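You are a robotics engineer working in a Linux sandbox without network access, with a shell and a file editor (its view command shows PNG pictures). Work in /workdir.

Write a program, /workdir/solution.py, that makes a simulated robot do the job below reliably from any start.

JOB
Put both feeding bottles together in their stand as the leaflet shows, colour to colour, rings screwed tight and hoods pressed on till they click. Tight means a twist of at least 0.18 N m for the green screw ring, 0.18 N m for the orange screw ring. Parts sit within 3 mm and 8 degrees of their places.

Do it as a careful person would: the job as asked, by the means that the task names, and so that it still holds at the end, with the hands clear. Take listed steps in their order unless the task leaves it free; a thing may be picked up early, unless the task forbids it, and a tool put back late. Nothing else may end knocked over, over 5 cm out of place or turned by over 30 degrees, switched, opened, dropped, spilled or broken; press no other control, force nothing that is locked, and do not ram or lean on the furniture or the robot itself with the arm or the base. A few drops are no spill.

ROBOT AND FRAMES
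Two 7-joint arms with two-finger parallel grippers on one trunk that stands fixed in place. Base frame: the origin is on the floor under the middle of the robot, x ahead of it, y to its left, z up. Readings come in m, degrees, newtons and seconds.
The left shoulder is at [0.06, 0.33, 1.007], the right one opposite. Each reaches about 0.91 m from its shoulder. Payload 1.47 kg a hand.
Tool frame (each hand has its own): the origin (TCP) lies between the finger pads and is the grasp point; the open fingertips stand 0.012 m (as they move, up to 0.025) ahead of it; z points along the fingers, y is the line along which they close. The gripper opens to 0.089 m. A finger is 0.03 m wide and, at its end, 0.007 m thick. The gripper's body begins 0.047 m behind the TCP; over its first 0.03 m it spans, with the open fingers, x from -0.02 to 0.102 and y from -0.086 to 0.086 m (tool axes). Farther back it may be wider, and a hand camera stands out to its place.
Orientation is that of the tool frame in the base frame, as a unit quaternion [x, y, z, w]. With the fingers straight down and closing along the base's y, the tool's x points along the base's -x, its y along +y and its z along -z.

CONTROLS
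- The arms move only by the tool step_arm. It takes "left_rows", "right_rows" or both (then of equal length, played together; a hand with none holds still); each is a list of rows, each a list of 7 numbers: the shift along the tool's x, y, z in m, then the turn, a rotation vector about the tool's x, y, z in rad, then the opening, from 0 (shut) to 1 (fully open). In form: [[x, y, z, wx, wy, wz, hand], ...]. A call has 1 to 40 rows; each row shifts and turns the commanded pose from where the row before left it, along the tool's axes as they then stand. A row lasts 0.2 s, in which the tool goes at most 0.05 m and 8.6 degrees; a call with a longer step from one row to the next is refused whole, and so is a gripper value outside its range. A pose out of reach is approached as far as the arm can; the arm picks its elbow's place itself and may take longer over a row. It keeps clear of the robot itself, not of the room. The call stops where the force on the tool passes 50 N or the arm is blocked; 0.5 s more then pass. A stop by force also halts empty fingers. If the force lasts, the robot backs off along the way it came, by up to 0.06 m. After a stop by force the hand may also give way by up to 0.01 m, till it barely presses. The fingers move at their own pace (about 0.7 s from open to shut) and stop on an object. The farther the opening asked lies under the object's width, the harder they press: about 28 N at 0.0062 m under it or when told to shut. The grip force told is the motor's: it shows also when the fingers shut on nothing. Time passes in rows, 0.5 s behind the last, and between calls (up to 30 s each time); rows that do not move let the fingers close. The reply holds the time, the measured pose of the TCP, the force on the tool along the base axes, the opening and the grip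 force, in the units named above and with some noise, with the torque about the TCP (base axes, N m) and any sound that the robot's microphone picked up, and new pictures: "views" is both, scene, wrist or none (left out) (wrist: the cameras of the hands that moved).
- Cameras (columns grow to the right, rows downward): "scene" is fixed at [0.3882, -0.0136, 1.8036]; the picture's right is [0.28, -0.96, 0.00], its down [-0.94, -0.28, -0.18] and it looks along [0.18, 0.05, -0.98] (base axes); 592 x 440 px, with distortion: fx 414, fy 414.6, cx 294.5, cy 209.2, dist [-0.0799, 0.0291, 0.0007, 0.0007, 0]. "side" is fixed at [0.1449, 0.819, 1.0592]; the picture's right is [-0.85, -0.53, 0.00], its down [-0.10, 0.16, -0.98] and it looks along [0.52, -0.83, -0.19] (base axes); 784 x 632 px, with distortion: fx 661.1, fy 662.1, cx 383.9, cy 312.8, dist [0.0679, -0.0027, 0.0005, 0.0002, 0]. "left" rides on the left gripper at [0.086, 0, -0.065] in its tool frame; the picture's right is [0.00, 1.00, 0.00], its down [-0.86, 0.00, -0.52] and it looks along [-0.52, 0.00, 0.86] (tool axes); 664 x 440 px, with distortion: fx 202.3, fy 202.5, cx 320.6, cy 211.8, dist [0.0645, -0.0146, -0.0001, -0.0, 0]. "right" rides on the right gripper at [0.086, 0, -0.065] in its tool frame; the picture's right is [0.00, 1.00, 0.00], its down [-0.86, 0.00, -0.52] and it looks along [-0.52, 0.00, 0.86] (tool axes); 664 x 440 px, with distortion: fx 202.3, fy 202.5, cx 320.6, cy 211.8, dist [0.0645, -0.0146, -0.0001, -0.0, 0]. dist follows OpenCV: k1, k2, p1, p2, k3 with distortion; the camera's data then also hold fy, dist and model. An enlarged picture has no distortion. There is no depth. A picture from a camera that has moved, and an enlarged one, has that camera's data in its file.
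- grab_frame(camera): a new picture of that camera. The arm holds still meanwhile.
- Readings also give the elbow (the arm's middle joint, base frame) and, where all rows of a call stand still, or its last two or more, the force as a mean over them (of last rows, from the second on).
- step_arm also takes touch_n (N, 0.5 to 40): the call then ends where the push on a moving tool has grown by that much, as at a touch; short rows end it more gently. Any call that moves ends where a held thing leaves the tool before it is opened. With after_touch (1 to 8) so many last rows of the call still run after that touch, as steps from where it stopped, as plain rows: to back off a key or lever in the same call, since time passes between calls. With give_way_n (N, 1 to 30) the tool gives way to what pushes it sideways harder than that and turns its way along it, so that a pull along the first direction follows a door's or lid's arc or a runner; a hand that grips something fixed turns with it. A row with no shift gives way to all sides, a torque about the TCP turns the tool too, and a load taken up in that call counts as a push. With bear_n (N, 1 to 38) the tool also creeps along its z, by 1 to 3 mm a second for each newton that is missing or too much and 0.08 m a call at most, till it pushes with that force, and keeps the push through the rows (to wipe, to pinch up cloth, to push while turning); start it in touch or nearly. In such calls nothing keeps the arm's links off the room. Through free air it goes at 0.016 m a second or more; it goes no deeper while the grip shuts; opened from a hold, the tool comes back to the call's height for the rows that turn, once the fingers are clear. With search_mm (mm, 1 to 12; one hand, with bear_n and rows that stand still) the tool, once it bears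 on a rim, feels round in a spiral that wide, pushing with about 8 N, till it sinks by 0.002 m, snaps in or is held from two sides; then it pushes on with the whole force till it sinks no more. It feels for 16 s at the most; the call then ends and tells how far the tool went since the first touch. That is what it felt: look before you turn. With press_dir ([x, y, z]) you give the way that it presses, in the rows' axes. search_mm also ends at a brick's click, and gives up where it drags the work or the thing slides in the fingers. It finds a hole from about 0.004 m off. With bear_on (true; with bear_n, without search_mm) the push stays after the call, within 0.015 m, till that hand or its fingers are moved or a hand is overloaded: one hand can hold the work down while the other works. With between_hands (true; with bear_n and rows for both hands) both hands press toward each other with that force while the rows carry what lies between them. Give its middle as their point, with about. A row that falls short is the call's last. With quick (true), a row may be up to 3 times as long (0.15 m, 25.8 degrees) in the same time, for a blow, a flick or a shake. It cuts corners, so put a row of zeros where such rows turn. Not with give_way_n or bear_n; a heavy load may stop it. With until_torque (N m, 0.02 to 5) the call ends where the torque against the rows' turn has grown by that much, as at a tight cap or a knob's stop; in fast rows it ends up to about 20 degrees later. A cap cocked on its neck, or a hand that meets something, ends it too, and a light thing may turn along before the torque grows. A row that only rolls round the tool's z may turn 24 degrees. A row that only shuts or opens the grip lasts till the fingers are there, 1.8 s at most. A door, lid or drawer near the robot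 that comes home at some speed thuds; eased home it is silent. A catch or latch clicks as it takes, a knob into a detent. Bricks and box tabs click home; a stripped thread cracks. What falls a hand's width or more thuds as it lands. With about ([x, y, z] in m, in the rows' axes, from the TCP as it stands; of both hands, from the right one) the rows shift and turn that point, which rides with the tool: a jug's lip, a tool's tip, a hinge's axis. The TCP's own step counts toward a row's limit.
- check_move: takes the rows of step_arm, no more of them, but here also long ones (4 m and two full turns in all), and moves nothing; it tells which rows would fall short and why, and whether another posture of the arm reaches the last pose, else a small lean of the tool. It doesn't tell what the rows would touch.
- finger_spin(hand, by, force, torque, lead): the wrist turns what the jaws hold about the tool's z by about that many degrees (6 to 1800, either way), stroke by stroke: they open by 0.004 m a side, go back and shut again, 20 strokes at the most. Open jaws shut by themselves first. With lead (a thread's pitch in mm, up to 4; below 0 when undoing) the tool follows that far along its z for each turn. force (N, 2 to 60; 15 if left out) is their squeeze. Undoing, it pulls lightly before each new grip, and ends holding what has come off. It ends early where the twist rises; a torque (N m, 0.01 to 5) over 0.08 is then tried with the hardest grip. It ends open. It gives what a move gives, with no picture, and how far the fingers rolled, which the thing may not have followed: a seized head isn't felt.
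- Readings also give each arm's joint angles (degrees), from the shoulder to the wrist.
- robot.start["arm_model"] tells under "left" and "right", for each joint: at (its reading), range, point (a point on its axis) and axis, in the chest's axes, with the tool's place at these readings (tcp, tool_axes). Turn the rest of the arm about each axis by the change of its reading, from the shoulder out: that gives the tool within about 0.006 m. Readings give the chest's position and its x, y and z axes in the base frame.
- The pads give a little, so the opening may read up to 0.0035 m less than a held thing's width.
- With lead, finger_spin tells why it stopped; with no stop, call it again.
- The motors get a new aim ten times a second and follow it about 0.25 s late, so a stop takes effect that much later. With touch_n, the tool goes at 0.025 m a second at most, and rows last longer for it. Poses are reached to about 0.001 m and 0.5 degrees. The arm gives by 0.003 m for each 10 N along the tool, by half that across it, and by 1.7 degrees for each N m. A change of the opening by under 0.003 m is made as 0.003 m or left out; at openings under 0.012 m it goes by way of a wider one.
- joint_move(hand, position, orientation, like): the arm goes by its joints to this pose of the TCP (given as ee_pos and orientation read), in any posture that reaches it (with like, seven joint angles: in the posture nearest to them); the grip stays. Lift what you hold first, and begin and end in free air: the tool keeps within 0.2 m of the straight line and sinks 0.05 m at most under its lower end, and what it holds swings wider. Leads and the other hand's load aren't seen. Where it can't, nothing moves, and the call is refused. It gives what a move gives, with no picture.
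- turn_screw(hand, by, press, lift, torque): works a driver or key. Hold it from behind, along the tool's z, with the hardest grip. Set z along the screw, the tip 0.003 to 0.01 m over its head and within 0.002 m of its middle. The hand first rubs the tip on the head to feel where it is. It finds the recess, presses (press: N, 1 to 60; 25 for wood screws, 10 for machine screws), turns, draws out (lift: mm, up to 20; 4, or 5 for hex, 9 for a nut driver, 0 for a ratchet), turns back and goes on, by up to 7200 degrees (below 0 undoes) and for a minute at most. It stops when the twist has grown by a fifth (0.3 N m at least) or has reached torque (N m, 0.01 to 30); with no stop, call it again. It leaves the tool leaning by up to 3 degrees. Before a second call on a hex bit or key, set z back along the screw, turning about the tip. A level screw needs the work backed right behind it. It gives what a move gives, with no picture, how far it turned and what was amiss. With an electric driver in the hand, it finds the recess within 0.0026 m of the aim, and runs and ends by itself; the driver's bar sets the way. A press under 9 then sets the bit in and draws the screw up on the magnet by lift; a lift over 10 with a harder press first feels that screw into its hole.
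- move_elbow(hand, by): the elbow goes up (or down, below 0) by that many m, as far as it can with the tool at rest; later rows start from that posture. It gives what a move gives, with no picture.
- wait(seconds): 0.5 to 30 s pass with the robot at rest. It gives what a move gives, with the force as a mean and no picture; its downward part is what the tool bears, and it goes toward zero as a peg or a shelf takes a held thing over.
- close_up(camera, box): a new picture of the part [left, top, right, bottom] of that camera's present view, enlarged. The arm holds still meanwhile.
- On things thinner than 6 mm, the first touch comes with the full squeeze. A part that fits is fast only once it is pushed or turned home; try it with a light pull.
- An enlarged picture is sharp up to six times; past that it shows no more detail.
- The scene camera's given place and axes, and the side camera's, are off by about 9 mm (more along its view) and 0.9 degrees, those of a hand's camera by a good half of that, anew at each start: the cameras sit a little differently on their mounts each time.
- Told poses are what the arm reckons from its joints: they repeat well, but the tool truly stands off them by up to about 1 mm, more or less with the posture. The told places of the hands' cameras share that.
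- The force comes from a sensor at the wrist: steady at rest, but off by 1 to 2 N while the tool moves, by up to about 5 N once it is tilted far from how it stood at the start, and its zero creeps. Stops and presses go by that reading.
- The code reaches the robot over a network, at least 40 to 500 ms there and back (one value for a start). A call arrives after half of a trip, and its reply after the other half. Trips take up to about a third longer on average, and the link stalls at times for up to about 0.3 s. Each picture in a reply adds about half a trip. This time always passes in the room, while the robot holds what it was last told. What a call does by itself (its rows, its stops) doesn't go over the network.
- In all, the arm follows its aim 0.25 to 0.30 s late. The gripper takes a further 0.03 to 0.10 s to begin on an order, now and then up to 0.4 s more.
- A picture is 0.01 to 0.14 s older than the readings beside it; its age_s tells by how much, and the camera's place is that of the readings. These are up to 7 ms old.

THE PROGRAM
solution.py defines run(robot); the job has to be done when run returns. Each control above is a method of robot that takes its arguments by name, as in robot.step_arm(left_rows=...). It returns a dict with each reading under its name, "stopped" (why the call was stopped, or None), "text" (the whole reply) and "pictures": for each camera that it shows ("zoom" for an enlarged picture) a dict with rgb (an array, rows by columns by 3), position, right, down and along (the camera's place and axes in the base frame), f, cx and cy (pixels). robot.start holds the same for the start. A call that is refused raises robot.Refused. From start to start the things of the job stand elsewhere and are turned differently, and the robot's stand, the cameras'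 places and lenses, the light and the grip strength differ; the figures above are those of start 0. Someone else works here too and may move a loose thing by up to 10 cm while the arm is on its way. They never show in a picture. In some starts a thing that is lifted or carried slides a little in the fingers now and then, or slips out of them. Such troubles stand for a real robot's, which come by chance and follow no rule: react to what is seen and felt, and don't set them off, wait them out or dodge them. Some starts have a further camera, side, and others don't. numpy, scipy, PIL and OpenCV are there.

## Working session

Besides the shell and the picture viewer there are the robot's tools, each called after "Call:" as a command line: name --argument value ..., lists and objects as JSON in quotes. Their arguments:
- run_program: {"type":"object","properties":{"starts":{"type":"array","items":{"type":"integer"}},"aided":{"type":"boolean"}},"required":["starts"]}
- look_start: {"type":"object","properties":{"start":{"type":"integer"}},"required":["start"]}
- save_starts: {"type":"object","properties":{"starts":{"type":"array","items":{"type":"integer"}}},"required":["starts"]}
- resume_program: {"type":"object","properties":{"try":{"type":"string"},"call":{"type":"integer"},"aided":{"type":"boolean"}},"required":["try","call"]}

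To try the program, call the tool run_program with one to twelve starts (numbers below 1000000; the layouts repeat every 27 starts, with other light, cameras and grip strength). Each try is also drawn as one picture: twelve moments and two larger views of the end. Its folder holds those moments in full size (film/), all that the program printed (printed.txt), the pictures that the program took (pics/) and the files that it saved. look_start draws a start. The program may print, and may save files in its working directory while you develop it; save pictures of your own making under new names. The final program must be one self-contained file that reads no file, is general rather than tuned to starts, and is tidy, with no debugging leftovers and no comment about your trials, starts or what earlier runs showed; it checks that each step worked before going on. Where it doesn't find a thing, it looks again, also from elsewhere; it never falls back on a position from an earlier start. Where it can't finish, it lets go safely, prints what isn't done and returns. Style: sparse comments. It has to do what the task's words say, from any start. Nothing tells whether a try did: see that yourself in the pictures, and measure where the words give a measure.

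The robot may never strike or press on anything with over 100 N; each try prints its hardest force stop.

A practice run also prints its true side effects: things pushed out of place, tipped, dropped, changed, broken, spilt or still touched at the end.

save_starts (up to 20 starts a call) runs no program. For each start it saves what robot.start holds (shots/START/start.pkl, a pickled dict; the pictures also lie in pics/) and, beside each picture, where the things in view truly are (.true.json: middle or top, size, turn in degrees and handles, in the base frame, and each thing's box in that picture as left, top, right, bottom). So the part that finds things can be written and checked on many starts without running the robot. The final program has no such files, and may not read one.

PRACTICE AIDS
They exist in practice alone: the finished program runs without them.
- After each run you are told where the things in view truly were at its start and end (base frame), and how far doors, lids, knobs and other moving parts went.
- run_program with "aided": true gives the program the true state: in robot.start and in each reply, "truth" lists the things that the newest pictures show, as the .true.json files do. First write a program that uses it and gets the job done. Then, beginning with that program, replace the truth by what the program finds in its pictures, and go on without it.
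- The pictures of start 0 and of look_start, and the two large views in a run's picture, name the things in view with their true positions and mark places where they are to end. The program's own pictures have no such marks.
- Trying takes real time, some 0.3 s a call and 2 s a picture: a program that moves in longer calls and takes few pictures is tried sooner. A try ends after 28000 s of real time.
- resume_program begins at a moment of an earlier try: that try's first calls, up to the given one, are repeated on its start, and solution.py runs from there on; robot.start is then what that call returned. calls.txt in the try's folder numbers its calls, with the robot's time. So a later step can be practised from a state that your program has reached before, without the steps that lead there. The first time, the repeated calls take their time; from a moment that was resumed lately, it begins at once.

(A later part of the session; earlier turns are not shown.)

```bash
cd /workdir && wc -l src/*.py
```

```text
  237 src/10_kin.py
  204 src/20_shapes.py
  248 src/30_vision.py
  187 src/40_survey.py
   85 src/50_scene.py
  205 src/60_rig.py
  213 src/70_plan.py
  405 src/80_job.py
 1784 total
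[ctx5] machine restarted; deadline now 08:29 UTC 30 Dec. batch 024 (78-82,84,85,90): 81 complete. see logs
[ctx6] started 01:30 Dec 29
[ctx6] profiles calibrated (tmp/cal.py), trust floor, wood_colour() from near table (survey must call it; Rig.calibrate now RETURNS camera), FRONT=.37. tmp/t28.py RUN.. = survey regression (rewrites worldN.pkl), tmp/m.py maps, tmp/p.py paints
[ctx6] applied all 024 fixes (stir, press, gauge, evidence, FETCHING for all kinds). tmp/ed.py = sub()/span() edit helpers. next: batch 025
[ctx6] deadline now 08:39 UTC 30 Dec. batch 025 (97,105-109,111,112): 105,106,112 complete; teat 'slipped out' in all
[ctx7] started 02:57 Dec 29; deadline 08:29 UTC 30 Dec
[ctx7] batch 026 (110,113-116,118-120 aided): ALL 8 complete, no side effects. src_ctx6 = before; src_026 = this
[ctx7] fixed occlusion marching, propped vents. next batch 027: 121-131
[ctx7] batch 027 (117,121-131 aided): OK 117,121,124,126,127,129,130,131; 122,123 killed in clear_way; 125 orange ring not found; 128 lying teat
```

```bash
cd /workdir && cat src/50_scene.py src/70_plan.py
```

```text
class Scene:
    """What is known of the table."""

    def __init__(self):
        self.rack, self.plate = Thing("rack", "white"), Thing("plate", "white")
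        self.stacks = [Thing("stack", colour, shape=Pile(Thing("socket", colour, pose()))) for colour in COLOURS]
        self.loose = [Thing(kind, PAINTS.get(kind, colour)) for kind in SEATS for colour in COLOURS]
        self.area = []
        self.set_clutter(np.interp(GRID[..., 0], (0.6, 0.75), (0.19, TALLEST)))

    def missing(self):
        return [thing for thing in self.loose + self.stacks if thing.pose is None]

    def has_stand(self):
        return all(stack.pose is not None for stack in self.stacks)

    def things(self, *but):
        every = [self.rack, self.plate, *self.loose, *self.stacks]
        return [thing for thing in every if thing.pose is not None and thing not in but]

    def set_clutter(self, heights):
        free = np.arange(0, TALLEST + 0.13, 0.01) >= heights[..., None] + np.where(heights > 0, 0.005, 0)[..., None]
        self.field = ndimage.distance_transform_edt(free, sampling=(CELL, CELL, 0.01)) - CELL / 2

    def update(self, views):
        """Check what is known against the pictures, find what is missing, and map the rest."""
        self.plate.pose = None
        for thing in self.things():
            rated = sightings(thing, views, self.things(thing), [thing.pose])
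            if rated and rated[0][0] > 0.35:
                thing.pose = rated[0][1].pose
            else:
                thing.lose()
        if self.rack.pose is None:
            locate([self.rack], views, self.things())
        locate([thing for thing in self.missing() if thing.last is None], views, self.things(), upright=True)
        locate([stack for stack in self.stacks if stack.pose is None], views, self.things())
        for stack, twin in (self.stacks, self.stacks[::-1]):
            # A part that has fallen on a stack disguises it, but its twin shows that it has not moved.
            if stack.pose is None and twin.pose is not None and stack.last is not None and not conflict(stack.at(stack.last), twin):
                stack.pose = stack.last
        locate(self.missing(), views, self.things())
        if self.missing():
            locate(self.missing(), [view.lenient() for view in views], self.things(), least=0.3)
        if self.has_stand():
            one, other = (stack.foot for stack in self.stacks)
            self.plate.pose = pose((one + other) / 2, turn(UP, np.degrees(np.arctan2(*(other - one)[1::-1]))))
            self.area += [thing.middle[:2] for thing in self.things()]
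        else:
            for stack in self.stacks:
                stack.lose()
        self.set_clutter(clutter_heights(views, self.things()))

    @contextlib.contextmanager
    def supposing(self, gone, added=()):
        """For a while, take it that these loose parts are gone and parts of these kinds sit on the stacks."""
        loose, shapes = self.loose, [stack.shape for stack in self.stacks]
        self.loose = [part for part in loose if part not in gone]
        for stack, kind in itertools.product(self.stacks, added):
            heap(stack, kind)
        try:
            yield
        finally:
            self.loose = loose
            for stack, shape in zip(self.stacks, shapes):
                stack.shape = shape

    def room(self, spheres, but=(), enough=0.03):
        """The least gap between each set of spheres and all that stands on the table."""
        centres, radii = spheres[..., :3], spheres[..., 3]
        cells = np.moveaxis((centres - GRID[0, 0]) / (CELL, CELL, 0.01), -1, 0)
        clutter = ndimage.map_coordinates(self.field, cells, order=1, mode="nearest")
        return (np.minimum(clutter, gap_to(self.things(*but), centres, radii + enough)) - radii).min(-1)


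def heap(stack, kind, sunk=0):
    """Put a part of this kind on top of the stack's model, in place of one that may be there."""
    part = Thing(kind, PAINTS.get(kind, stack.colour), pose((SEATS[kind] - sunk) * UP))
    stack.shape = Pile(*(layer for layer in stack.shape.layers if layer.kind != kind), part)


def headroom(spheres):
    return (spheres[..., 2] - spheres[..., 3]).min(-1) - TABLE


# ---------------------------------------------------------------- choosing grasps

PAD, PLAY, RISE, LIFT, STRADDLE = 0.0153, 0.01, 0.13, 0.08, 0.045
WRISTS = (0, -100, 100)
ROLLS = pose(axes=turn(UP, np.arange(0, -360, -15)))
# A grasp: the width that is gripped, the opening to ask for, the tool's poses on the part (roll, variant), their costs.
Grasp = collections.namedtuple("Grasp", "width order grips costs", defaults=[0])
Plan = collections.namedtuple("Plan", "cost hand grasp grip joints slant", defaults=[False])


def grip_poses(width, floor, tilts, inset=1):
    """Tool poses on a part, tilted from its axis (camera up), with the pads' lowest corner at the floor's height."""
    tilts = np.asarray(tilts, float)
    axes, side = tool_axes(0, -tilts), np.sign(tilts)
    corner = np.column_stack([-side * PAD, 0 * side, np.full(len(side), fingertip(width))])
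    inward = np.column_stack([side * np.interp(abs(tilts), (0, 30), (PAD, 0.006)), 0 * side,
                              -np.interp(abs(tilts), (45, 90), (0.004, 0.012))])
    offset = axes @ corner[..., None] + inset * (axes @ inward[..., None]) * np.array([[1], [1], [0]])
    return ROLLS[:, None] @ pose(floor * UP - offset[..., 0], axes)


def grasp_of(width, order, floors, tilts=range(-45, 91, 15), **options):
    grips = np.concatenate([grip_poses(width, floor, tilts, **options) for floor in floors], 1)
    return Grasp(width, order, grips, np.tile(0.2 * np.maximum(-np.array(tilts), 0), len(floors)))


def pinch_of(width, order, levels, depth, cost=0):
    """Tool poses with the fingertips by this depth past the part's axis, at these levels."""
    variants = list(itertools.product(levels, range(-165, 181, 15), (-0.011, 0, 0.011)))
    grips = [pose(level * UP, tool_axes(0, tilt)) @ pose((side, 0, depth - fingertip(width))) for level, tilt, side in variants]
    return Grasp(width, order, ROLLS[:, None] @ np.array(grips), np.array([cost + 400 * abs(side) for *_, side in variants]))


def by_knob(tilts):
    """Tilted by about 53 degrees, the camera sees a vent tube end-on, and cannot tell how it hangs."""
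    grasp = grasp_of(0.021, 0.01, [0.064], tilts)
    return grasp._replace(costs=grasp.costs + 25 * ramp(np.abs(tilts - 53), 30, 15))


GRASPS = {"bottle": grasp_of(0.054, 0.046, [0.056]),
          "vent tube": by_knob(np.arange(-90, 91, 10)),
          "teat": grasp_of(0.031, 0.027, [0.0045]),
          "screw ring": grasp_of(0.0546, 0.046, [0.0025]),
          "hood": grasp_of(0.0548, 0.0485, [0.004])}
# Grasps that serve only to fetch a part out of a corner, or to turn it over.
FETCHING = {"bottle": [pinch_of(0.054, 0.046, (0.03, 0.06), 0.012, 10)],
            "vent tube": [pinch_of(0.008, 0, (0.012, 0.022, 0.032), 0.004), pinch_of(0.041, 0.033, [0.0605], 0.006),
                          pinch_of(0.008, 0, (0.008, 0.013, 0.018, 0.025), 0.0015, 10)],
            "teat": [pinch_of(0.031, 0.024, [0.009], 0.006, 10)],
            "screw ring": [pinch_of(0.0546, 0.046, [0.006], 0.007, 10)],
            "hood": [pinch_of(0.0548, 0.0485, (0.006, 0.02), 0.01, 10)]}
HOLDING = grasp_of(0.054, 0.044, (0.039, 0.047), (55, 65, 75, 85))
SCREWING = grasp_of(0.0546, 0.046, [SEATS["screw ring"] - 0.002], (-30, -20, -10, 0, 10, 20, 30, 45, 60))
PRESSING = grasp_of(0.013, 0.013, [SEATS["hood"] + SHAPES["hood"].height], range(0, 46, 15), inset=0)


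def squeeze(room):
    return np.where(room < 1.5 * MM, np.inf, 40 * ramp(room, 12 * MM, 2 * MM) ** 2)


def backed_off(tools, distances, slant=False):
    """Poses on the way to the tool poses. It leads straight down, but at its end so that the fingers straddle the part."""
    y, z = tools[..., :3, 1], tools[..., :3, 2]
    way, near = -z if slant else unit(UP - y[..., 2:] * y), np.minimum(distances, STRADDLE)
    return shifted(tools, np.multiply.outer(near, way - UP) + np.multiply.outer(distances, UP + 0 * way))


def posture_cost(rig, hand, q, but):
    arm, links = hand.arm, hand.arm.spheres(q)[..., 3:, :]
    room = np.min([rig.scene.room(links, but), headroom(links), apart(links, TRUNK)], 0)
    return (squeeze(room / 2) + 25 * ramp(arm.slack(q), 25, 0) ** 2 + 25 * ramp(np.degrees(q[..., 3]), 55, 25) ** 2
            + np.abs(q[..., [2, 4, 6]]) @ (2, 1, 1))


def rate(rig, hand, tools, width, rise, but, target=None, slant=False):
    """The cost of coming down into each tool pose, and the joint angles from which that way begins."""
    shape, tools, arm = tools.shape[:-2], tools.reshape(-1, 4, 4), hand.arm
    lean = angle(tools[:, :3, 2], -UP)
    usable = (lean < 100) & (np.abs(tools[:, 2, 1]) < 0.8) & (arm.stretch(tools) < 0.645)
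    cost, joints = np.where(usable, 0.15 * lean, np.inf), np.zeros((len(tools), 7))
    live = np.flatnonzero(np.isfinite(cost))
    if len(live):
        shut = carried(tools[live], hand_spheres(width))
        swept = carried(backed_off(tools[live], rise * np.linspace(0, 1, 9) ** 1.7, slant), hand_spheres(width + PLAY))
        room = np.minimum(rig.scene.room(swept, but, 12 * MM).min(0), rig.scene.room(shut, but, 12 * MM))
        cost[live] += squeeze(room) + squeeze(3 * np.minimum(headroom(shut), headroom(swept[0])))
        if target:
            grazed = (gap_to([target], swept[..., :3], swept[..., 3] + MM) - swept[..., 3]).min((0, 2)) < 0.5 * MM
            cost[live[grazed]] = np.inf
    live = np.flatnonzero(np.isfinite(cost))
    if len(live):
        way = backed_off(tools[live], rise * np.linspace(1, 0, 4), slant)
        tops, reached = arm.postures(way[0], WRISTS)
        path, good = arm.follow(tops, np.tile(way, (1, len(WRISTS), 1, 1)))
        strain = np.where(reached & good, posture_cost(rig, hand, path, but).max(0), np.inf).reshape(len(WRISTS), -1)
        cost[live] += strain.min(0)
        joints[live] = tops.reshape(len(WRISTS), -1, 7)[strain.argmin(0), np.arange(len(live))]
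    return cost.reshape(shape), joints.reshape(*shape, 7)


def cheapest(rig, hand, grasp, grips, cost, joints):
    """The plan of least cost; after a setback chance has a say, so that the next try differs."""
    choice = np.unravel_index(np.argmin(cost + rig.chance(cost.shape)), cost.shape)
    return Plan(cost[choice], hand, grasp, grips[choice], joints[choice])


def best(plans):
    return min(plans, key=lambda plan: plan.cost)


def plan_pick(rig, hand, part, grasp, stack=None, slant=False):
    """How to take the part; if a stack is given, so that the same hand can seat it there."""
    cost, joints = rate(rig, hand, part.pose @ grasp.grips, grasp.width, RISE, [part], part, slant)
    usable = np.isfinite(cost).any(0)
    if stack and usable.any():
        tools = seat_pose(part, stack) @ grasp.grips[:, usable]
        cost[:, usable] += rate(rig, hand, tools, grasp.width, LIFT, [part, stack])[0].min(0)
    return cheapest(rig, hand, grasp, grasp.grips, cost + grasp.costs + 5 * slant, joints)._replace(slant=slant)


def plan_transfer(rig, part, stack):
    return best(plan_pick(rig, hand, part, GRASPS[part.kind], stack) for hand in rig.hands)


def plan_fetch(rig, part):
    return best(plan_pick(rig, hand, part, grasp, slant=slant) for hand in rig.hands for slant in (False, True)
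                for grasp in [GRASPS[part.kind], *FETCHING[part.kind]])


def plan_lift(rig, hand):
    """Two shifts of the tool that bring the part just gripped out from among its neighbours."""
    firsts = np.vstack([STRADDLE * UP, *(turn(UP, range(0, 360, 30)) @ way for way in ((0.03, 0, 0.035), (0.05, 0, 0.018)))])
    lasts = np.column_stack([firsts[:, :2], np.full(len(firsts), 0.1)])
    tools = shifted(hand.aim, np.concatenate([np.linspace(0 * firsts, firsts, 8)[1:], np.linspace(firsts, lasts, 5)[1:]]))
    room = rig.scene.room(carried(tools, hand.spheres()), [hand.held], 8 * MM)
    reached = hand.arm.follow(np.tile(hand.joints, (len(firsts), 1)), tools[[3, 6, -1]])[1]
    choice = np.argmin(np.sum(np.maximum(5 * MM - room, 0), 0) + 0.1 * np.hypot(*firsts.T[:2]) + ~reached)
    return firsts[choice], lasts[choice]


def landing(hand, places):
    """The tool poses that set the held part down in these places, or just above them where the fingers stand out."""
    tools = places @ inverse(hand.grip)
    fall = np.clip(3 * MM - headroom(carried(tools, hand_spheres(hand.grasp.width))), 0, 6 * MM)
    return shifted(tools, fall[..., None] * UP)


def plan_put(rig, hand, stack):
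    """A free place on the table for the part in the hand, from which it is easily brought to the stack."""
    part, scene, options = hand.held, rig.scene, []
    spots = GRID[::4, ::4].reshape(-1, 3)
    bounds = ConvexHull(scene.area).equations
    spots = spots[(spots[:, :2] @ bounds[:, :2].T + bounds[:, 2]).max(1) < -0.01]
    room = np.minimum(scene.room(with_radii(spots[:, None] + 0.015 * UP, 0), [part], 0.09), 0.09)
    wish = np.linalg.norm(spots[:, :2] - (0.5, part.foot[1] / 3), axis=1) - 6 * room + rig.chance(len(spots)) / 100
    present = part.pose
    while len(options) < 9 and np.isfinite(wish).any():
        spot = spots[wish.argmin()]
        wish[np.linalg.norm(spots - spot, axis=1) < 0.07] = np.inf
        for way in resting_ways(part.shape):
            if way[2, 2] > -0.5:
                places = pose(spot - TABLE * UP) @ ROLLS[:, None] @ way @ (ROLLS if way[2, 2] < 0.99 else ROLLS[:1])
                cost, joints = rate(rig, hand, landing(hand, places), hand.grasp.width, RISE, [part])
                cost += squeeze(scene.room(with_radii(apply(places[:, :1], part.shape.cloud), 0.01), [part]))
                for roll in np.argsort(cost.min(1))[:12:4]:
                    plan = cheapest(rig, hand, hand.grasp, places[roll], cost[roll], joints[roll])
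                    if np.isfinite(plan.cost):
                        part.pose = plan.grip
                        options.append(plan._replace(cost=plan.cost + min(plan_transfer(rig, part, stack).cost, 200)))
                        part.pose = present
    if not options:
        raise Trouble(f"there is no place to put the {part} down")
    return best(options)


def plan_hold(rig, stack):
    """A side grasp on the bottle for one hand, and a stroke round the ring for the other that keeps clear of it."""
    holds, grips = HOLDING.grips, SCREWING.grips
    found = np.inf, None, None, 0
    for holder in rig.hands:
        screwer = rig.other(holder)
        hold_cost, hold_joints = rate(rig, holder, stack.pose @ holds, HOLDING.width, RISE + 0.02, [stack])
        tools = shifted(stack.pose @ grips, -THREAD * UP)
        cost, joints = rate(rig, screwer, tools, SCREWING.width, RISE, [stack])
        for steps in (6, 4, 2):
            strokes = np.array([np.roll(tools, -k, 0) for k in range(steps + 1)])
            stroke_cost = np.max([np.roll(cost, -k, 0) for k in range(steps + 1)], 0) + 8 * (6 - steps)
            live = np.isfinite(stroke_cost)
            if not live.any():
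                continue
            way = np.concatenate([backed_off(strokes[0, live], RISE * np.array([2, 1]) / 3), strokes[:, live]])
            path, good = screwer.arm.follow(joints[live], way)
            stroke_cost = np.where(good, stroke_cost[live] + posture_cost(rig, screwer, path, [stack]).max(0) / 2, np.inf)
            jaws, links = carried(way, hand_spheres(SCREWING.width + PLAY)), screwer.arm.spheres(path)
            for flat in np.argsort(hold_cost, None):
                hold = np.unravel_index(flat, hold_cost.shape)
                worth = np.flatnonzero(hold_cost[hold] + stroke_cost < found[0])
                if len(worth):
                    tool = stack.pose @ holds[hold]
                    q = holder.arm.solve(tool[None], hold_joints[hold], 10, posture=False)[0][0]
                    fingers, arm = carried(tool, hand_spheres(HOLDING.width)), holder.arm.spheres(q)
                    room = np.min([apart(jaws[:, worth], fingers), apart(jaws[:, worth], arm) / 3,
                                   apart(links[:, worth], np.vstack([fingers, arm])) / 4], (0, 1))
                    total = hold_cost[hold] + stroke_cost[worth] + squeeze(room) + rig.chance(room.shape)
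                    if total.min() < found[0]:
                        k = worth[total.argmin()]
                        found = (total.min(), Plan(hold_cost[hold], holder, HOLDING, holds[hold], hold_joints[hold]),
                                 Plan(stroke_cost[k], screwer, SCREWING, grips[live][k], joints[live][k]), 15 * steps)
    if found[1] is None:
        raise Trouble(f"the two hands find no room at the {stack}")
    return found[1:]
```

```bash
cd /workdir && cat src/80_job.py
```

```text
# ---------------------------------------------------------------- the job

# Places from which each hand looks over its side of the table, with the tool's tilt.
OUTLOOKS = (((0.46, 0.11, 1.06), 12), ((0.63, 0.11, 1.07), 8), ((0.68, 0.11, 1.08), 22),
            ((0.68, 0.37, 1.08), 22), ((0.63, 0.37, 1.07), 8), ((0.46, 0.37, 1.06), 12))
WIDE = [100, 0, 540, 292]
SNUG, TIGHT, AWKWARD = 0.08, 0.29, 45


class Job:
    def __init__(self, robot):
        self.scene = Scene()
        self.rig = Rig(robot, self.scene)

    # ------------------------------------------------------------ looking

    def survey(self):
        """Look over the whole table: check what is known, find what is missing, and map the rest."""
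        rig, scene, views = self.rig, self.scene, []
        for hand in rig.hands:
            if hand.held and scene.has_stand():
                self.put_down(hand, scene.stacks[0])
        for hand in rig.hands:
            rig.park(rig.other(hand))
            if hand.camera is MOUNT:
                camera = rig.calibrate(hand)
                rig.travel(hand, hand.posture(*OUTLOOKS[0]))
                hand.wood, hand.camera = wood_colour(rig.view(hand, WIDE)), camera
            for place, tilt in OUTLOOKS[:3 if hand.held else None]:
                aside = np.clip(rig.chance(3) / 100, (-0.04, -0.04, 0), (0.01, 0.04, 0.02))
                rig.travel(hand, hand.posture(place + aside, tilt))
                views.append(rig.view(hand, WIDE))
                views[-1].robot = np.vstack([views[-1].robot, carried(hand.pose, hand.load(0.008))])
        with scene.supposing(gone=[hand.held for hand in rig.hands]):
            scene.update(views)
        if not scene.has_stand():
            raise Trouble("the stand is not to be seen")

    def pinpoint(self, view, thing, span):
        """Find a loose part or a stack again near its place, if the picture shows enough of it."""
        scene, others = self.scene, self.scene.things(thing)
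        seen = len(visible_outline(thing, view, others)[0])
        found, support = refine(thing, [view], others)
        if seen < 25 or (seen < 70 and support < 0.8 and match(thing, [view], others)[0] > 0.3):
            return
        if support < 0.8:
            farther, better = refine(settle(thing, [view], others, span)[1], [view], others)
            if better > support + 0.1:
                found, support = farther, better
        moved = np.linalg.norm(found.middle - thing.middle) > 7 * MM or angle(found.axis, thing.axis) > 12
        if support < 0.5 or (moved and thing in scene.stacks):
            thing.lose()
            raise Trouble(f"the {thing} is not where it was")
        thing.pose = found.pose
        if moved:
            raise Trouble(f"the {thing} has moved")

    def feel(self, hand, view):
        """Find how the part sits in the fingers, where it can only slide and swing between the pads."""
        if not hand.grips(hand.grasp):
            raise Trouble(f"the {hand.held} has slipped out")
        axes, others = hand.pose[:3, :3] @ turn(X, -90), self.scene.things(hand.held)
        squash = min(1, hand.opening / hand.grasp.width) if hand.held.kind == "teat" else 1
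        part = hand.held.at(about(hand.held.middle, axes @ np.diag([1, 1, squash]) @ axes.T) @ hand.held.pose)
        pivot = hand.pose[:3, 3] + 0.015 * hand.pose[:3, 2]

        def fitted(trial, play=3):
            trial, support = fit_thing(trial, [view], others, (play, play, 0.4, 0.3, 0.3, 2.5 * play), axes=axes,
                                       spans=np.geomspace(play, 0.6, 4))
            slid = np.linalg.norm(trial.middle - part.middle) / MM + angle(trial.axis, part.axis) / 2
            edges = len(visible_outline(trial, view, others)[0]) * (support - 0.7)
            return edges + 50 * match(trial, [view], others)[0] - 2.5 * np.sqrt(slid), support, trial

        fits = [fitted(part, 1), fitted(part)]
        for swing, enough in ((48, 0.88), (120, 0.6)):
            if max(fits, key=merit)[1] < enough:
                coarse = search(part, [view], others, pivot, range(-swing, swing + 1, 8), 0.02, axes)[1]
                fits.append(fitted(search(coarse, [view], others, pivot, (-4, 0, 4), 0.005, axes)[1]))
                fits += [fitted(trial, 1) for trial in traces(part, view, others, pivot, range(-swing, swing + 1, 3), 0.024, axes)]
        _, support, found = max(fits, key=merit)
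        if support < 0.45:
            raise Trouble(f"the {part} is not seen in the fingers")
        hand.held.pose = found.pose @ inverse(part.pose) @ hand.held.pose
        hand.grip = inverse(hand.pose) @ hand.held.pose

    def vantage(self, hand, joints, stack):
        """Go to the posture, or to one near it from which the hand's camera sees more, and find the stack again."""
        rig, tool = self.rig, hand.arm.forward(joints)
        ways = np.array([-0.12 * tool[:3, 2] * (1, 1, 0), 0.09 * tool[:3, 1], 0.05 * UP])
        offsets = lattice((0, 1), (0, -1, 1), (0, 1), 0)[:, :3] @ ways
        tools = shifted(tool, offsets)
        postures, reached = hand.arm.solve(tools, joints, 10, posture=False)
        seen = np.zeros(len(tools))
        for k in np.flatnonzero(reached & (rig.clearance(hand, postures) > 0.01)):
            load = [hand.held.at(tools[k] @ hand.grip)] if hand.held else []
            seen[k] = len(visible_outline(stack, rig.sight(hand, tools[k]), self.scene.things(stack, hand.held) + load)[0])
        rig.travel(hand, postures[np.argmax(np.minimum(seen, 150) / (1 + 8 * np.linalg.norm(offsets, axis=1)))])
        self.regard(hand, stack)

    def regard(self, hand, stack):
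        view = self.rig.look(hand, [stack, hand.held] if hand.held else [stack])
        if hand.held:
            self.feel(hand, view)
        self.pinpoint(view, stack, 0.02)

    # ------------------------------------------------------------ handling parts

    def grip(self, hand, grasp, thing):
        self.rig.jaws(hand, grasp.order)
        if not hand.grips(grasp):
            raise Trouble(f"the fingers did not close on the {thing}")

    def let_go(self, hand, rise):
        hand.held = None
        self.rig.jaws(hand, min(hand.opening + PLAY + 2 * MM, FULL_OPENING))
        for goal in backed_off(hand.pose, np.array([STRADDLE, rise])):
            self.rig.slide(hand, goal, 0.015)

    def pick(self, plan, part):
        rig, hand = self.rig, plan.hand
        rig.park(rig.other(hand))
        rig.jaws(hand, plan.grasp.width + PLAY)
        rig.travel(hand, plan.joints)
        self.pinpoint(rig.look(hand, [part], 0.04), part, 0.02)
        tool = part.pose @ plan.grip
        near = max(STRADDLE, part.cloud[:, 2].max() - TABLE + 0.012 - headroom(carried(tool, hand.spheres())))
        rig.slide(hand, backed_off(tool, near, plan.slant), 0.005, touch_n=5)
        self.pinpoint(rig.look(hand, [part]), part, 0.008)
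        tool = part.pose @ plan.grip
        hand.haven = backed_off(tool, near, plan.slant)
        rig.slide(hand, hand.haven)
        rig.slide(hand, tool, 0.003, touch_n=4)
        self.grip(hand, plan.grasp, part)
        hand.held, hand.grasp, hand.grip = part, plan.grasp, inverse(hand.pose) @ part.pose
        hand.grip[1, 3] = inverse(plan.grip)[1, 3]
        hand.haven, top = shifted(hand.aim, np.array(plan_lift(rig, hand)))
        rig.slide(hand, hand.haven, 0.005, touch_n=6)
        hand.haven = None
        rig.slide(hand, top, 0.015)
        self.feel(hand, rig.look(hand, [part]))

    def put_down(self, hand, stack):
        rig, part = self.rig, hand.held
        plan = plan_put(rig, hand, stack)
        rig.travel(hand, plan.joints)
        with contextlib.suppress(Trouble):
            self.feel(hand, rig.look(hand, [part]))
        tool = landing(hand, plan.grip)
        rig.slide(hand, shifted(tool, 0.1 * UP))
        rig.lower(hand, shifted(tool, -MM * UP), 0.006)
        if (hand.pose - tool)[2, 3] > 0.02:
            raise Trouble(f"something is in the way of the {part}")
        self.let_go(hand, RISE)
        part.pose = plan.grip

    def relocate(self, part, stack, plan):
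        """Move a part to a place from which it is more easily brought to the stack."""
        self.pick(plan, part)
        self.put_down(plan.hand, stack)

    def make_room(self, part, stack):
        """Move away a neighbour that keeps the hands from the part."""
        others = [other for other in self.scene.loose if other is not part and other.pose is not None]
        for other in sorted(others, key=lambda other: np.linalg.norm(other.middle - part.middle))[:3]:
            with self.scene.supposing(gone=[other]):
                helps = np.isfinite(plan_fetch(self.rig, part).cost)
            plan = plan_fetch(self.rig, other) if helps else None
            if plan and np.isfinite(plan.cost):
                return self.relocate(other, stack, plan)
        raise Trouble(f"no hand can take the {part}")

    def clear_way(self):
        """Bring forward the parts that the growing stacks would put out of reach."""
        rig, scene, kinds = self.rig, self.scene, list(SEATS)
        for part in [part for part in scene.loose if part.kind != "bottle" and part.pose is not None]:
            earlier = kinds[:kinds.index(part.kind)]
            with scene.supposing([other for other in scene.loose if other.kind in earlier], earlier + [part.kind]):
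                later = plan_fetch(rig, part).cost
            if later > AWKWARD and (plan := plan_fetch(rig, part)).cost < later - 20:
                self.relocate(part, scene.stacks[0], plan)

    def seat(self, hand, stack):
        rig, part = self.rig, hand.held
        rise = stack.shape.height + 0.012 - SEATS[part.kind]
        plan = cheapest(rig, hand, hand.grasp, ROLLS, *rate(
            rig, hand, seat_pose(part, stack) @ ROLLS @ inverse(hand.grip), hand.grasp.width, LIFT, [part, stack]))
        if np.isinf(plan.cost):
            self.put_down(hand, stack)
            raise Trouble(f"the {part} had to be put down")
        self.vantage(hand, plan.joints, stack)

        def tool(height):
            return shifted(seat_pose(part, stack) @ plan.grip @ inverse(hand.grip), height * UP)

        rig.slide(hand, shifted(tool(rise), UP * max(0, (hand.aim - tool(rise))[2, 3])))
        rig.slide(hand, tool(rise))
        self.regard(hand, stack)
        hand.haven = tool(rise)
        rig.slide(hand, tool(rise - 0.004))
        # A vent tube finds the last of its way down the bottle's neck by itself.
        within = 9 * MM if part.kind == "vent tube" else 3 * MM
        for stir in (0, 0.8, 1.2, 1.6, 1.2, 2):
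            touched = rig.lower(hand, tool(-within - 4 * MM), within + 0.019, stir * MM)
            self.feel(hand, rig.look(hand, [part]))
            if touched and seated(part, stack, within):
                break
        else:
            raise Trouble(f"the {part} did not go down onto its seat")
        hand.haven = None
        self.let_go(hand, LIFT)
        self.inspect(hand, part, stack)

    def inspect(self, hand, part, stack):
        """See that a part just let go sits on its seat."""
        part.pose = seat_pose(part, stack)
        views, others = [self.rig.look(hand, [part])], self.scene.things(part)
        found, support = fit_thing(part, views, others, (1.5, 1.5, 1.5, 2, 2, 0))
        part.pose = found.pose
        if rating(match(part, views, others)[0], support, views) < 0.09 or not seated(part, stack, 3.5 * MM):
            part.lose()
            raise Trouble(f"the {part} does not sit right")

    def add(self, kind, stack):
        """Bring a part of this kind onto the stack."""
        rig, scene = self.rig, self.scene
        parts = [part for part in scene.loose if part.pose is not None
                 and (part.kind, part.colour) == (kind, PAINTS.get(kind, stack.colour))]
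        for hand in rig.hands:
            if hand.held and (hand.held not in parts or hand.grasp is not GRASPS[kind] or rig.setbacks % 3 == 2):
                self.put_down(hand, stack)
        if not parts:
            raise Trouble(f"no {kind} for the {stack} is to be seen")
        hand = next((hand for hand in rig.hands if hand.held), None)
        part = hand.held if hand else next((part for part in parts if seated(part, stack, 3.5 * MM)), None)
        if not part:
            plan, part = min(((plan_transfer(rig, part, stack), part) for part in parts), key=lambda pair: pair[0].cost)
            if plan.cost > AWKWARD:
                fetch, part = min(((plan_fetch(rig, part), part) for part in parts), key=lambda pair: pair[0].cost)
                if np.isinf(fetch.cost):
                    self.make_room(part, stack)
                elif fetch.cost < plan.cost - 15:
                    self.relocate(part, stack, fetch)
                plan, part = min(((plan_transfer(rig, part, stack), part) for part in parts), key=lambda pair: pair[0].cost)
            if np.isinf(plan.cost):
                raise Trouble(f"no hand can bring the {part} to the stand")
            hand = plan.hand
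            self.pick(plan, part)
        if hand:
            self.seat(hand, stack)
        scene.loose.remove(part)
        heap(stack, kind)

    # ------------------------------------------------------------ working on a stack

    def reach(self, plan, stack, rise):
        """Look at the stack and come down to this height over the planned pose."""
        rig, hand = self.rig, plan.hand
        rig.jaws(hand, plan.grasp.width + PLAY)
        self.vantage(hand, plan.joints, stack)
        tool = stack.pose @ plan.grip
        rig.slide(hand, shifted(tool, UP * (hand.aim - tool)[2, 3]))
        rig.slide(hand, shifted(tool, rise * UP), 0.005, touch_n=5)

    def tighten(self, stack):
        """One hand holds the bottle while the other turns the ring, in short steps with the twist read after each."""
        rig, ring = self.rig, stack.shape.layers[-1]
        hold, screw, stroke = plan_hold(rig, stack)
        holder, hand, sunk = hold.hand, screw.hand, SEATS[ring.kind] - ring.foot[2]
        rig.park(hand)
        self.reach(hold, stack, 0)
        self.grip(holder, HOLDING, f"{stack.colour} bottle")
        self.reach(screw, stack, -sunk)

        def tool(degrees, depth):
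            return stack.pose @ pose(-min(depth, THREAD + MM) * UP, turn(UP, -degrees)) @ screw.grip

        def twist():
            return (hand.torque + np.cross(hand.pose[:3, 3] - stack.foot, hand.force))[2]

        snug, most = sunk > 0, 0
        for _ in range(1100 // stroke):
            self.grip(hand, SCREWING, ring)
            slack, turned = twist(), 0
            while turned < stroke and most < TIGHT:
                ahead = min(3 if snug else 15, int(stroke - turned))
                way = turned + np.linspace(0, ahead, 2 + ahead // 6)[1:]
                if rig.play(hand, [tool(degrees, sunk + PITCH * degrees / 360) for degrees in way]):
                    raise Trouble(f"the hand was stopped at the {ring}")
                turned, most = way[-1], twist() - slack
                snug = most > SNUG or (snug and turned < 15)
            sunk = THREAD if most >= TIGHT else min(sunk + PITCH * turned / 360, THREAD)
            heap(stack, ring.kind, sunk)
            rig.jaws(hand, SCREWING.width + PLAY)
            if most >= TIGHT:
                break
            rig.play(hand, [tool(degrees, sunk) for degrees in np.linspace(turned, 0, 2 + int(turned / 7.5))[1:]])
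        else:
            raise Trouble(f"the {ring} does not get tight")
        self.let_go(hand, RISE)
        sunk = self.gauge(hand, stack)
        rig.park(hand)
        self.let_go(holder, RISE + 0.02)
        heap(stack, ring.kind, THREAD if sunk > THREAD / 2 else sunk)
        if sunk < THREAD / 2:
            raise Trouble(f"the {ring} stands too high")

    def gauge(self, hand, stack):
        """How far the ring is seen to have gone down its thread."""
        view, depths, supports = self.rig.look(hand, [stack]), np.linspace(THREAD, 0, 4), []
        for depth in depths:
            heap(stack, "screw ring", depth)
            supports.append(refine(stack, [view], self.scene.things(stack))[1])
        return depths[np.argmax(supports)]

    def press(self, stack):
        """Push on the hood with the fingertips, harder bit by bit, till it clicks."""
        rig = self.rig

        def clicked():
            return any("snap" in sound for sound in rig.sounds)

        plan = best(cheapest(rig, hand, PRESSING, PRESSING.grips, *rate(
            rig, hand, stack.pose @ PRESSING.grips, PRESSING.width, 0.05, [stack])) for hand in rig.hands)
        if np.isinf(plan.cost):
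            raise Trouble(f"no hand can press the {stack.colour} hood")
        hand = plan.hand
        rig.park(rig.other(hand))
        self.reach(plan, stack, 0.015)
        rig.jaws(hand, PRESSING.order)
        free = hand.force
        rig.lower(hand, shifted(hand.aim, -0.02 * UP), 0.02)
        for _ in range(40):
            push = hand.force - free
            if clicked() or push[2] > 46:
                break
            rig.play(hand, [shifted(hand.aim, np.append(np.clip(0.3 * push[:2], -1, 1), -2) * MM)])
        rig.slide(hand, shifted(hand.pose, 0.04 * UP), 0.005)
        if not clicked():
            raise Trouble(f"the {stack.colour} hood did not click")
        rig.sounds.clear()

    # ------------------------------------------------------------ the order of work

    def recover(self):
        """After a setback: let go of all but a loose part that is still held, and get clear."""
        rig = self.rig
        for hand in sorted(rig.hands, key=lambda hand: -hand.pose[2, 3]):
            if hand.held and not hand.grips(hand.grasp):
                hand.held.lose()
                hand.held = None
            if not hand.held and hand.pinch > 0.8:
                rig.jaws(hand, min(hand.opening + PLAY, FULL_OPENING))
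            if hand.haven is not None:
                haven, hand.haven = hand.haven, None
                rig.play(hand, line(hand.aim, haven, 0.005))
            rise = 0.2 - headroom(carried(hand.pose, hand.spheres()))
            if rise > 0:
                rig.play(hand, line(hand.aim, shifted(hand.pose, rise * UP), 0.01))
                hand.aim = hand.pose
            if np.linalg.norm((hand.pose - rig.other(hand).pose)[:3, 3]) < 0.3:
                rig.park(hand)

    def persist(self, step, *arguments):
        for self.rig.setbacks in range(8):
            try:
                if self.rig.setbacks:
                    self.recover()
                    if step != self.survey and (self.scene.missing() or self.rig.setbacks == 4):
                        self.survey()
                return step(*arguments)
            except Trouble as trouble:
                reason = trouble
        raise reason

    def steps(self):
        yield "table looked over", self.survey
        yield "parts behind the stand brought forward", self.clear_way
        stacks = self.scene.stacks
        for kind in SEATS:
            for stack in stacks:
                yield f"{kind} on the {stack.colour} side", self.add, kind, stack
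                if kind == "hood":
                    yield f"{stack.colour} hood pressed on", self.press, stack
            if kind == "screw ring":
                for stack in stacks:
                    yield f"{stack.colour} ring screwed tight", self.tighten, stack


def run(robot):
    job = Job(robot)
    steps = list(job.steps())
    try:
        while steps:
            job.persist(*steps[0][1:])
            steps.pop(0)
    except Trouble as trouble:
        print(f"Gave up: {trouble}. Not done: {'; '.join(step[0] for step in steps)}.")
    for hand in job.rig.hands:
        with contextlib.suppress(Trouble):
            job.recover()
            if hand.held:
                job.put_down(hand, None)
            job.rig.park(hand)
```

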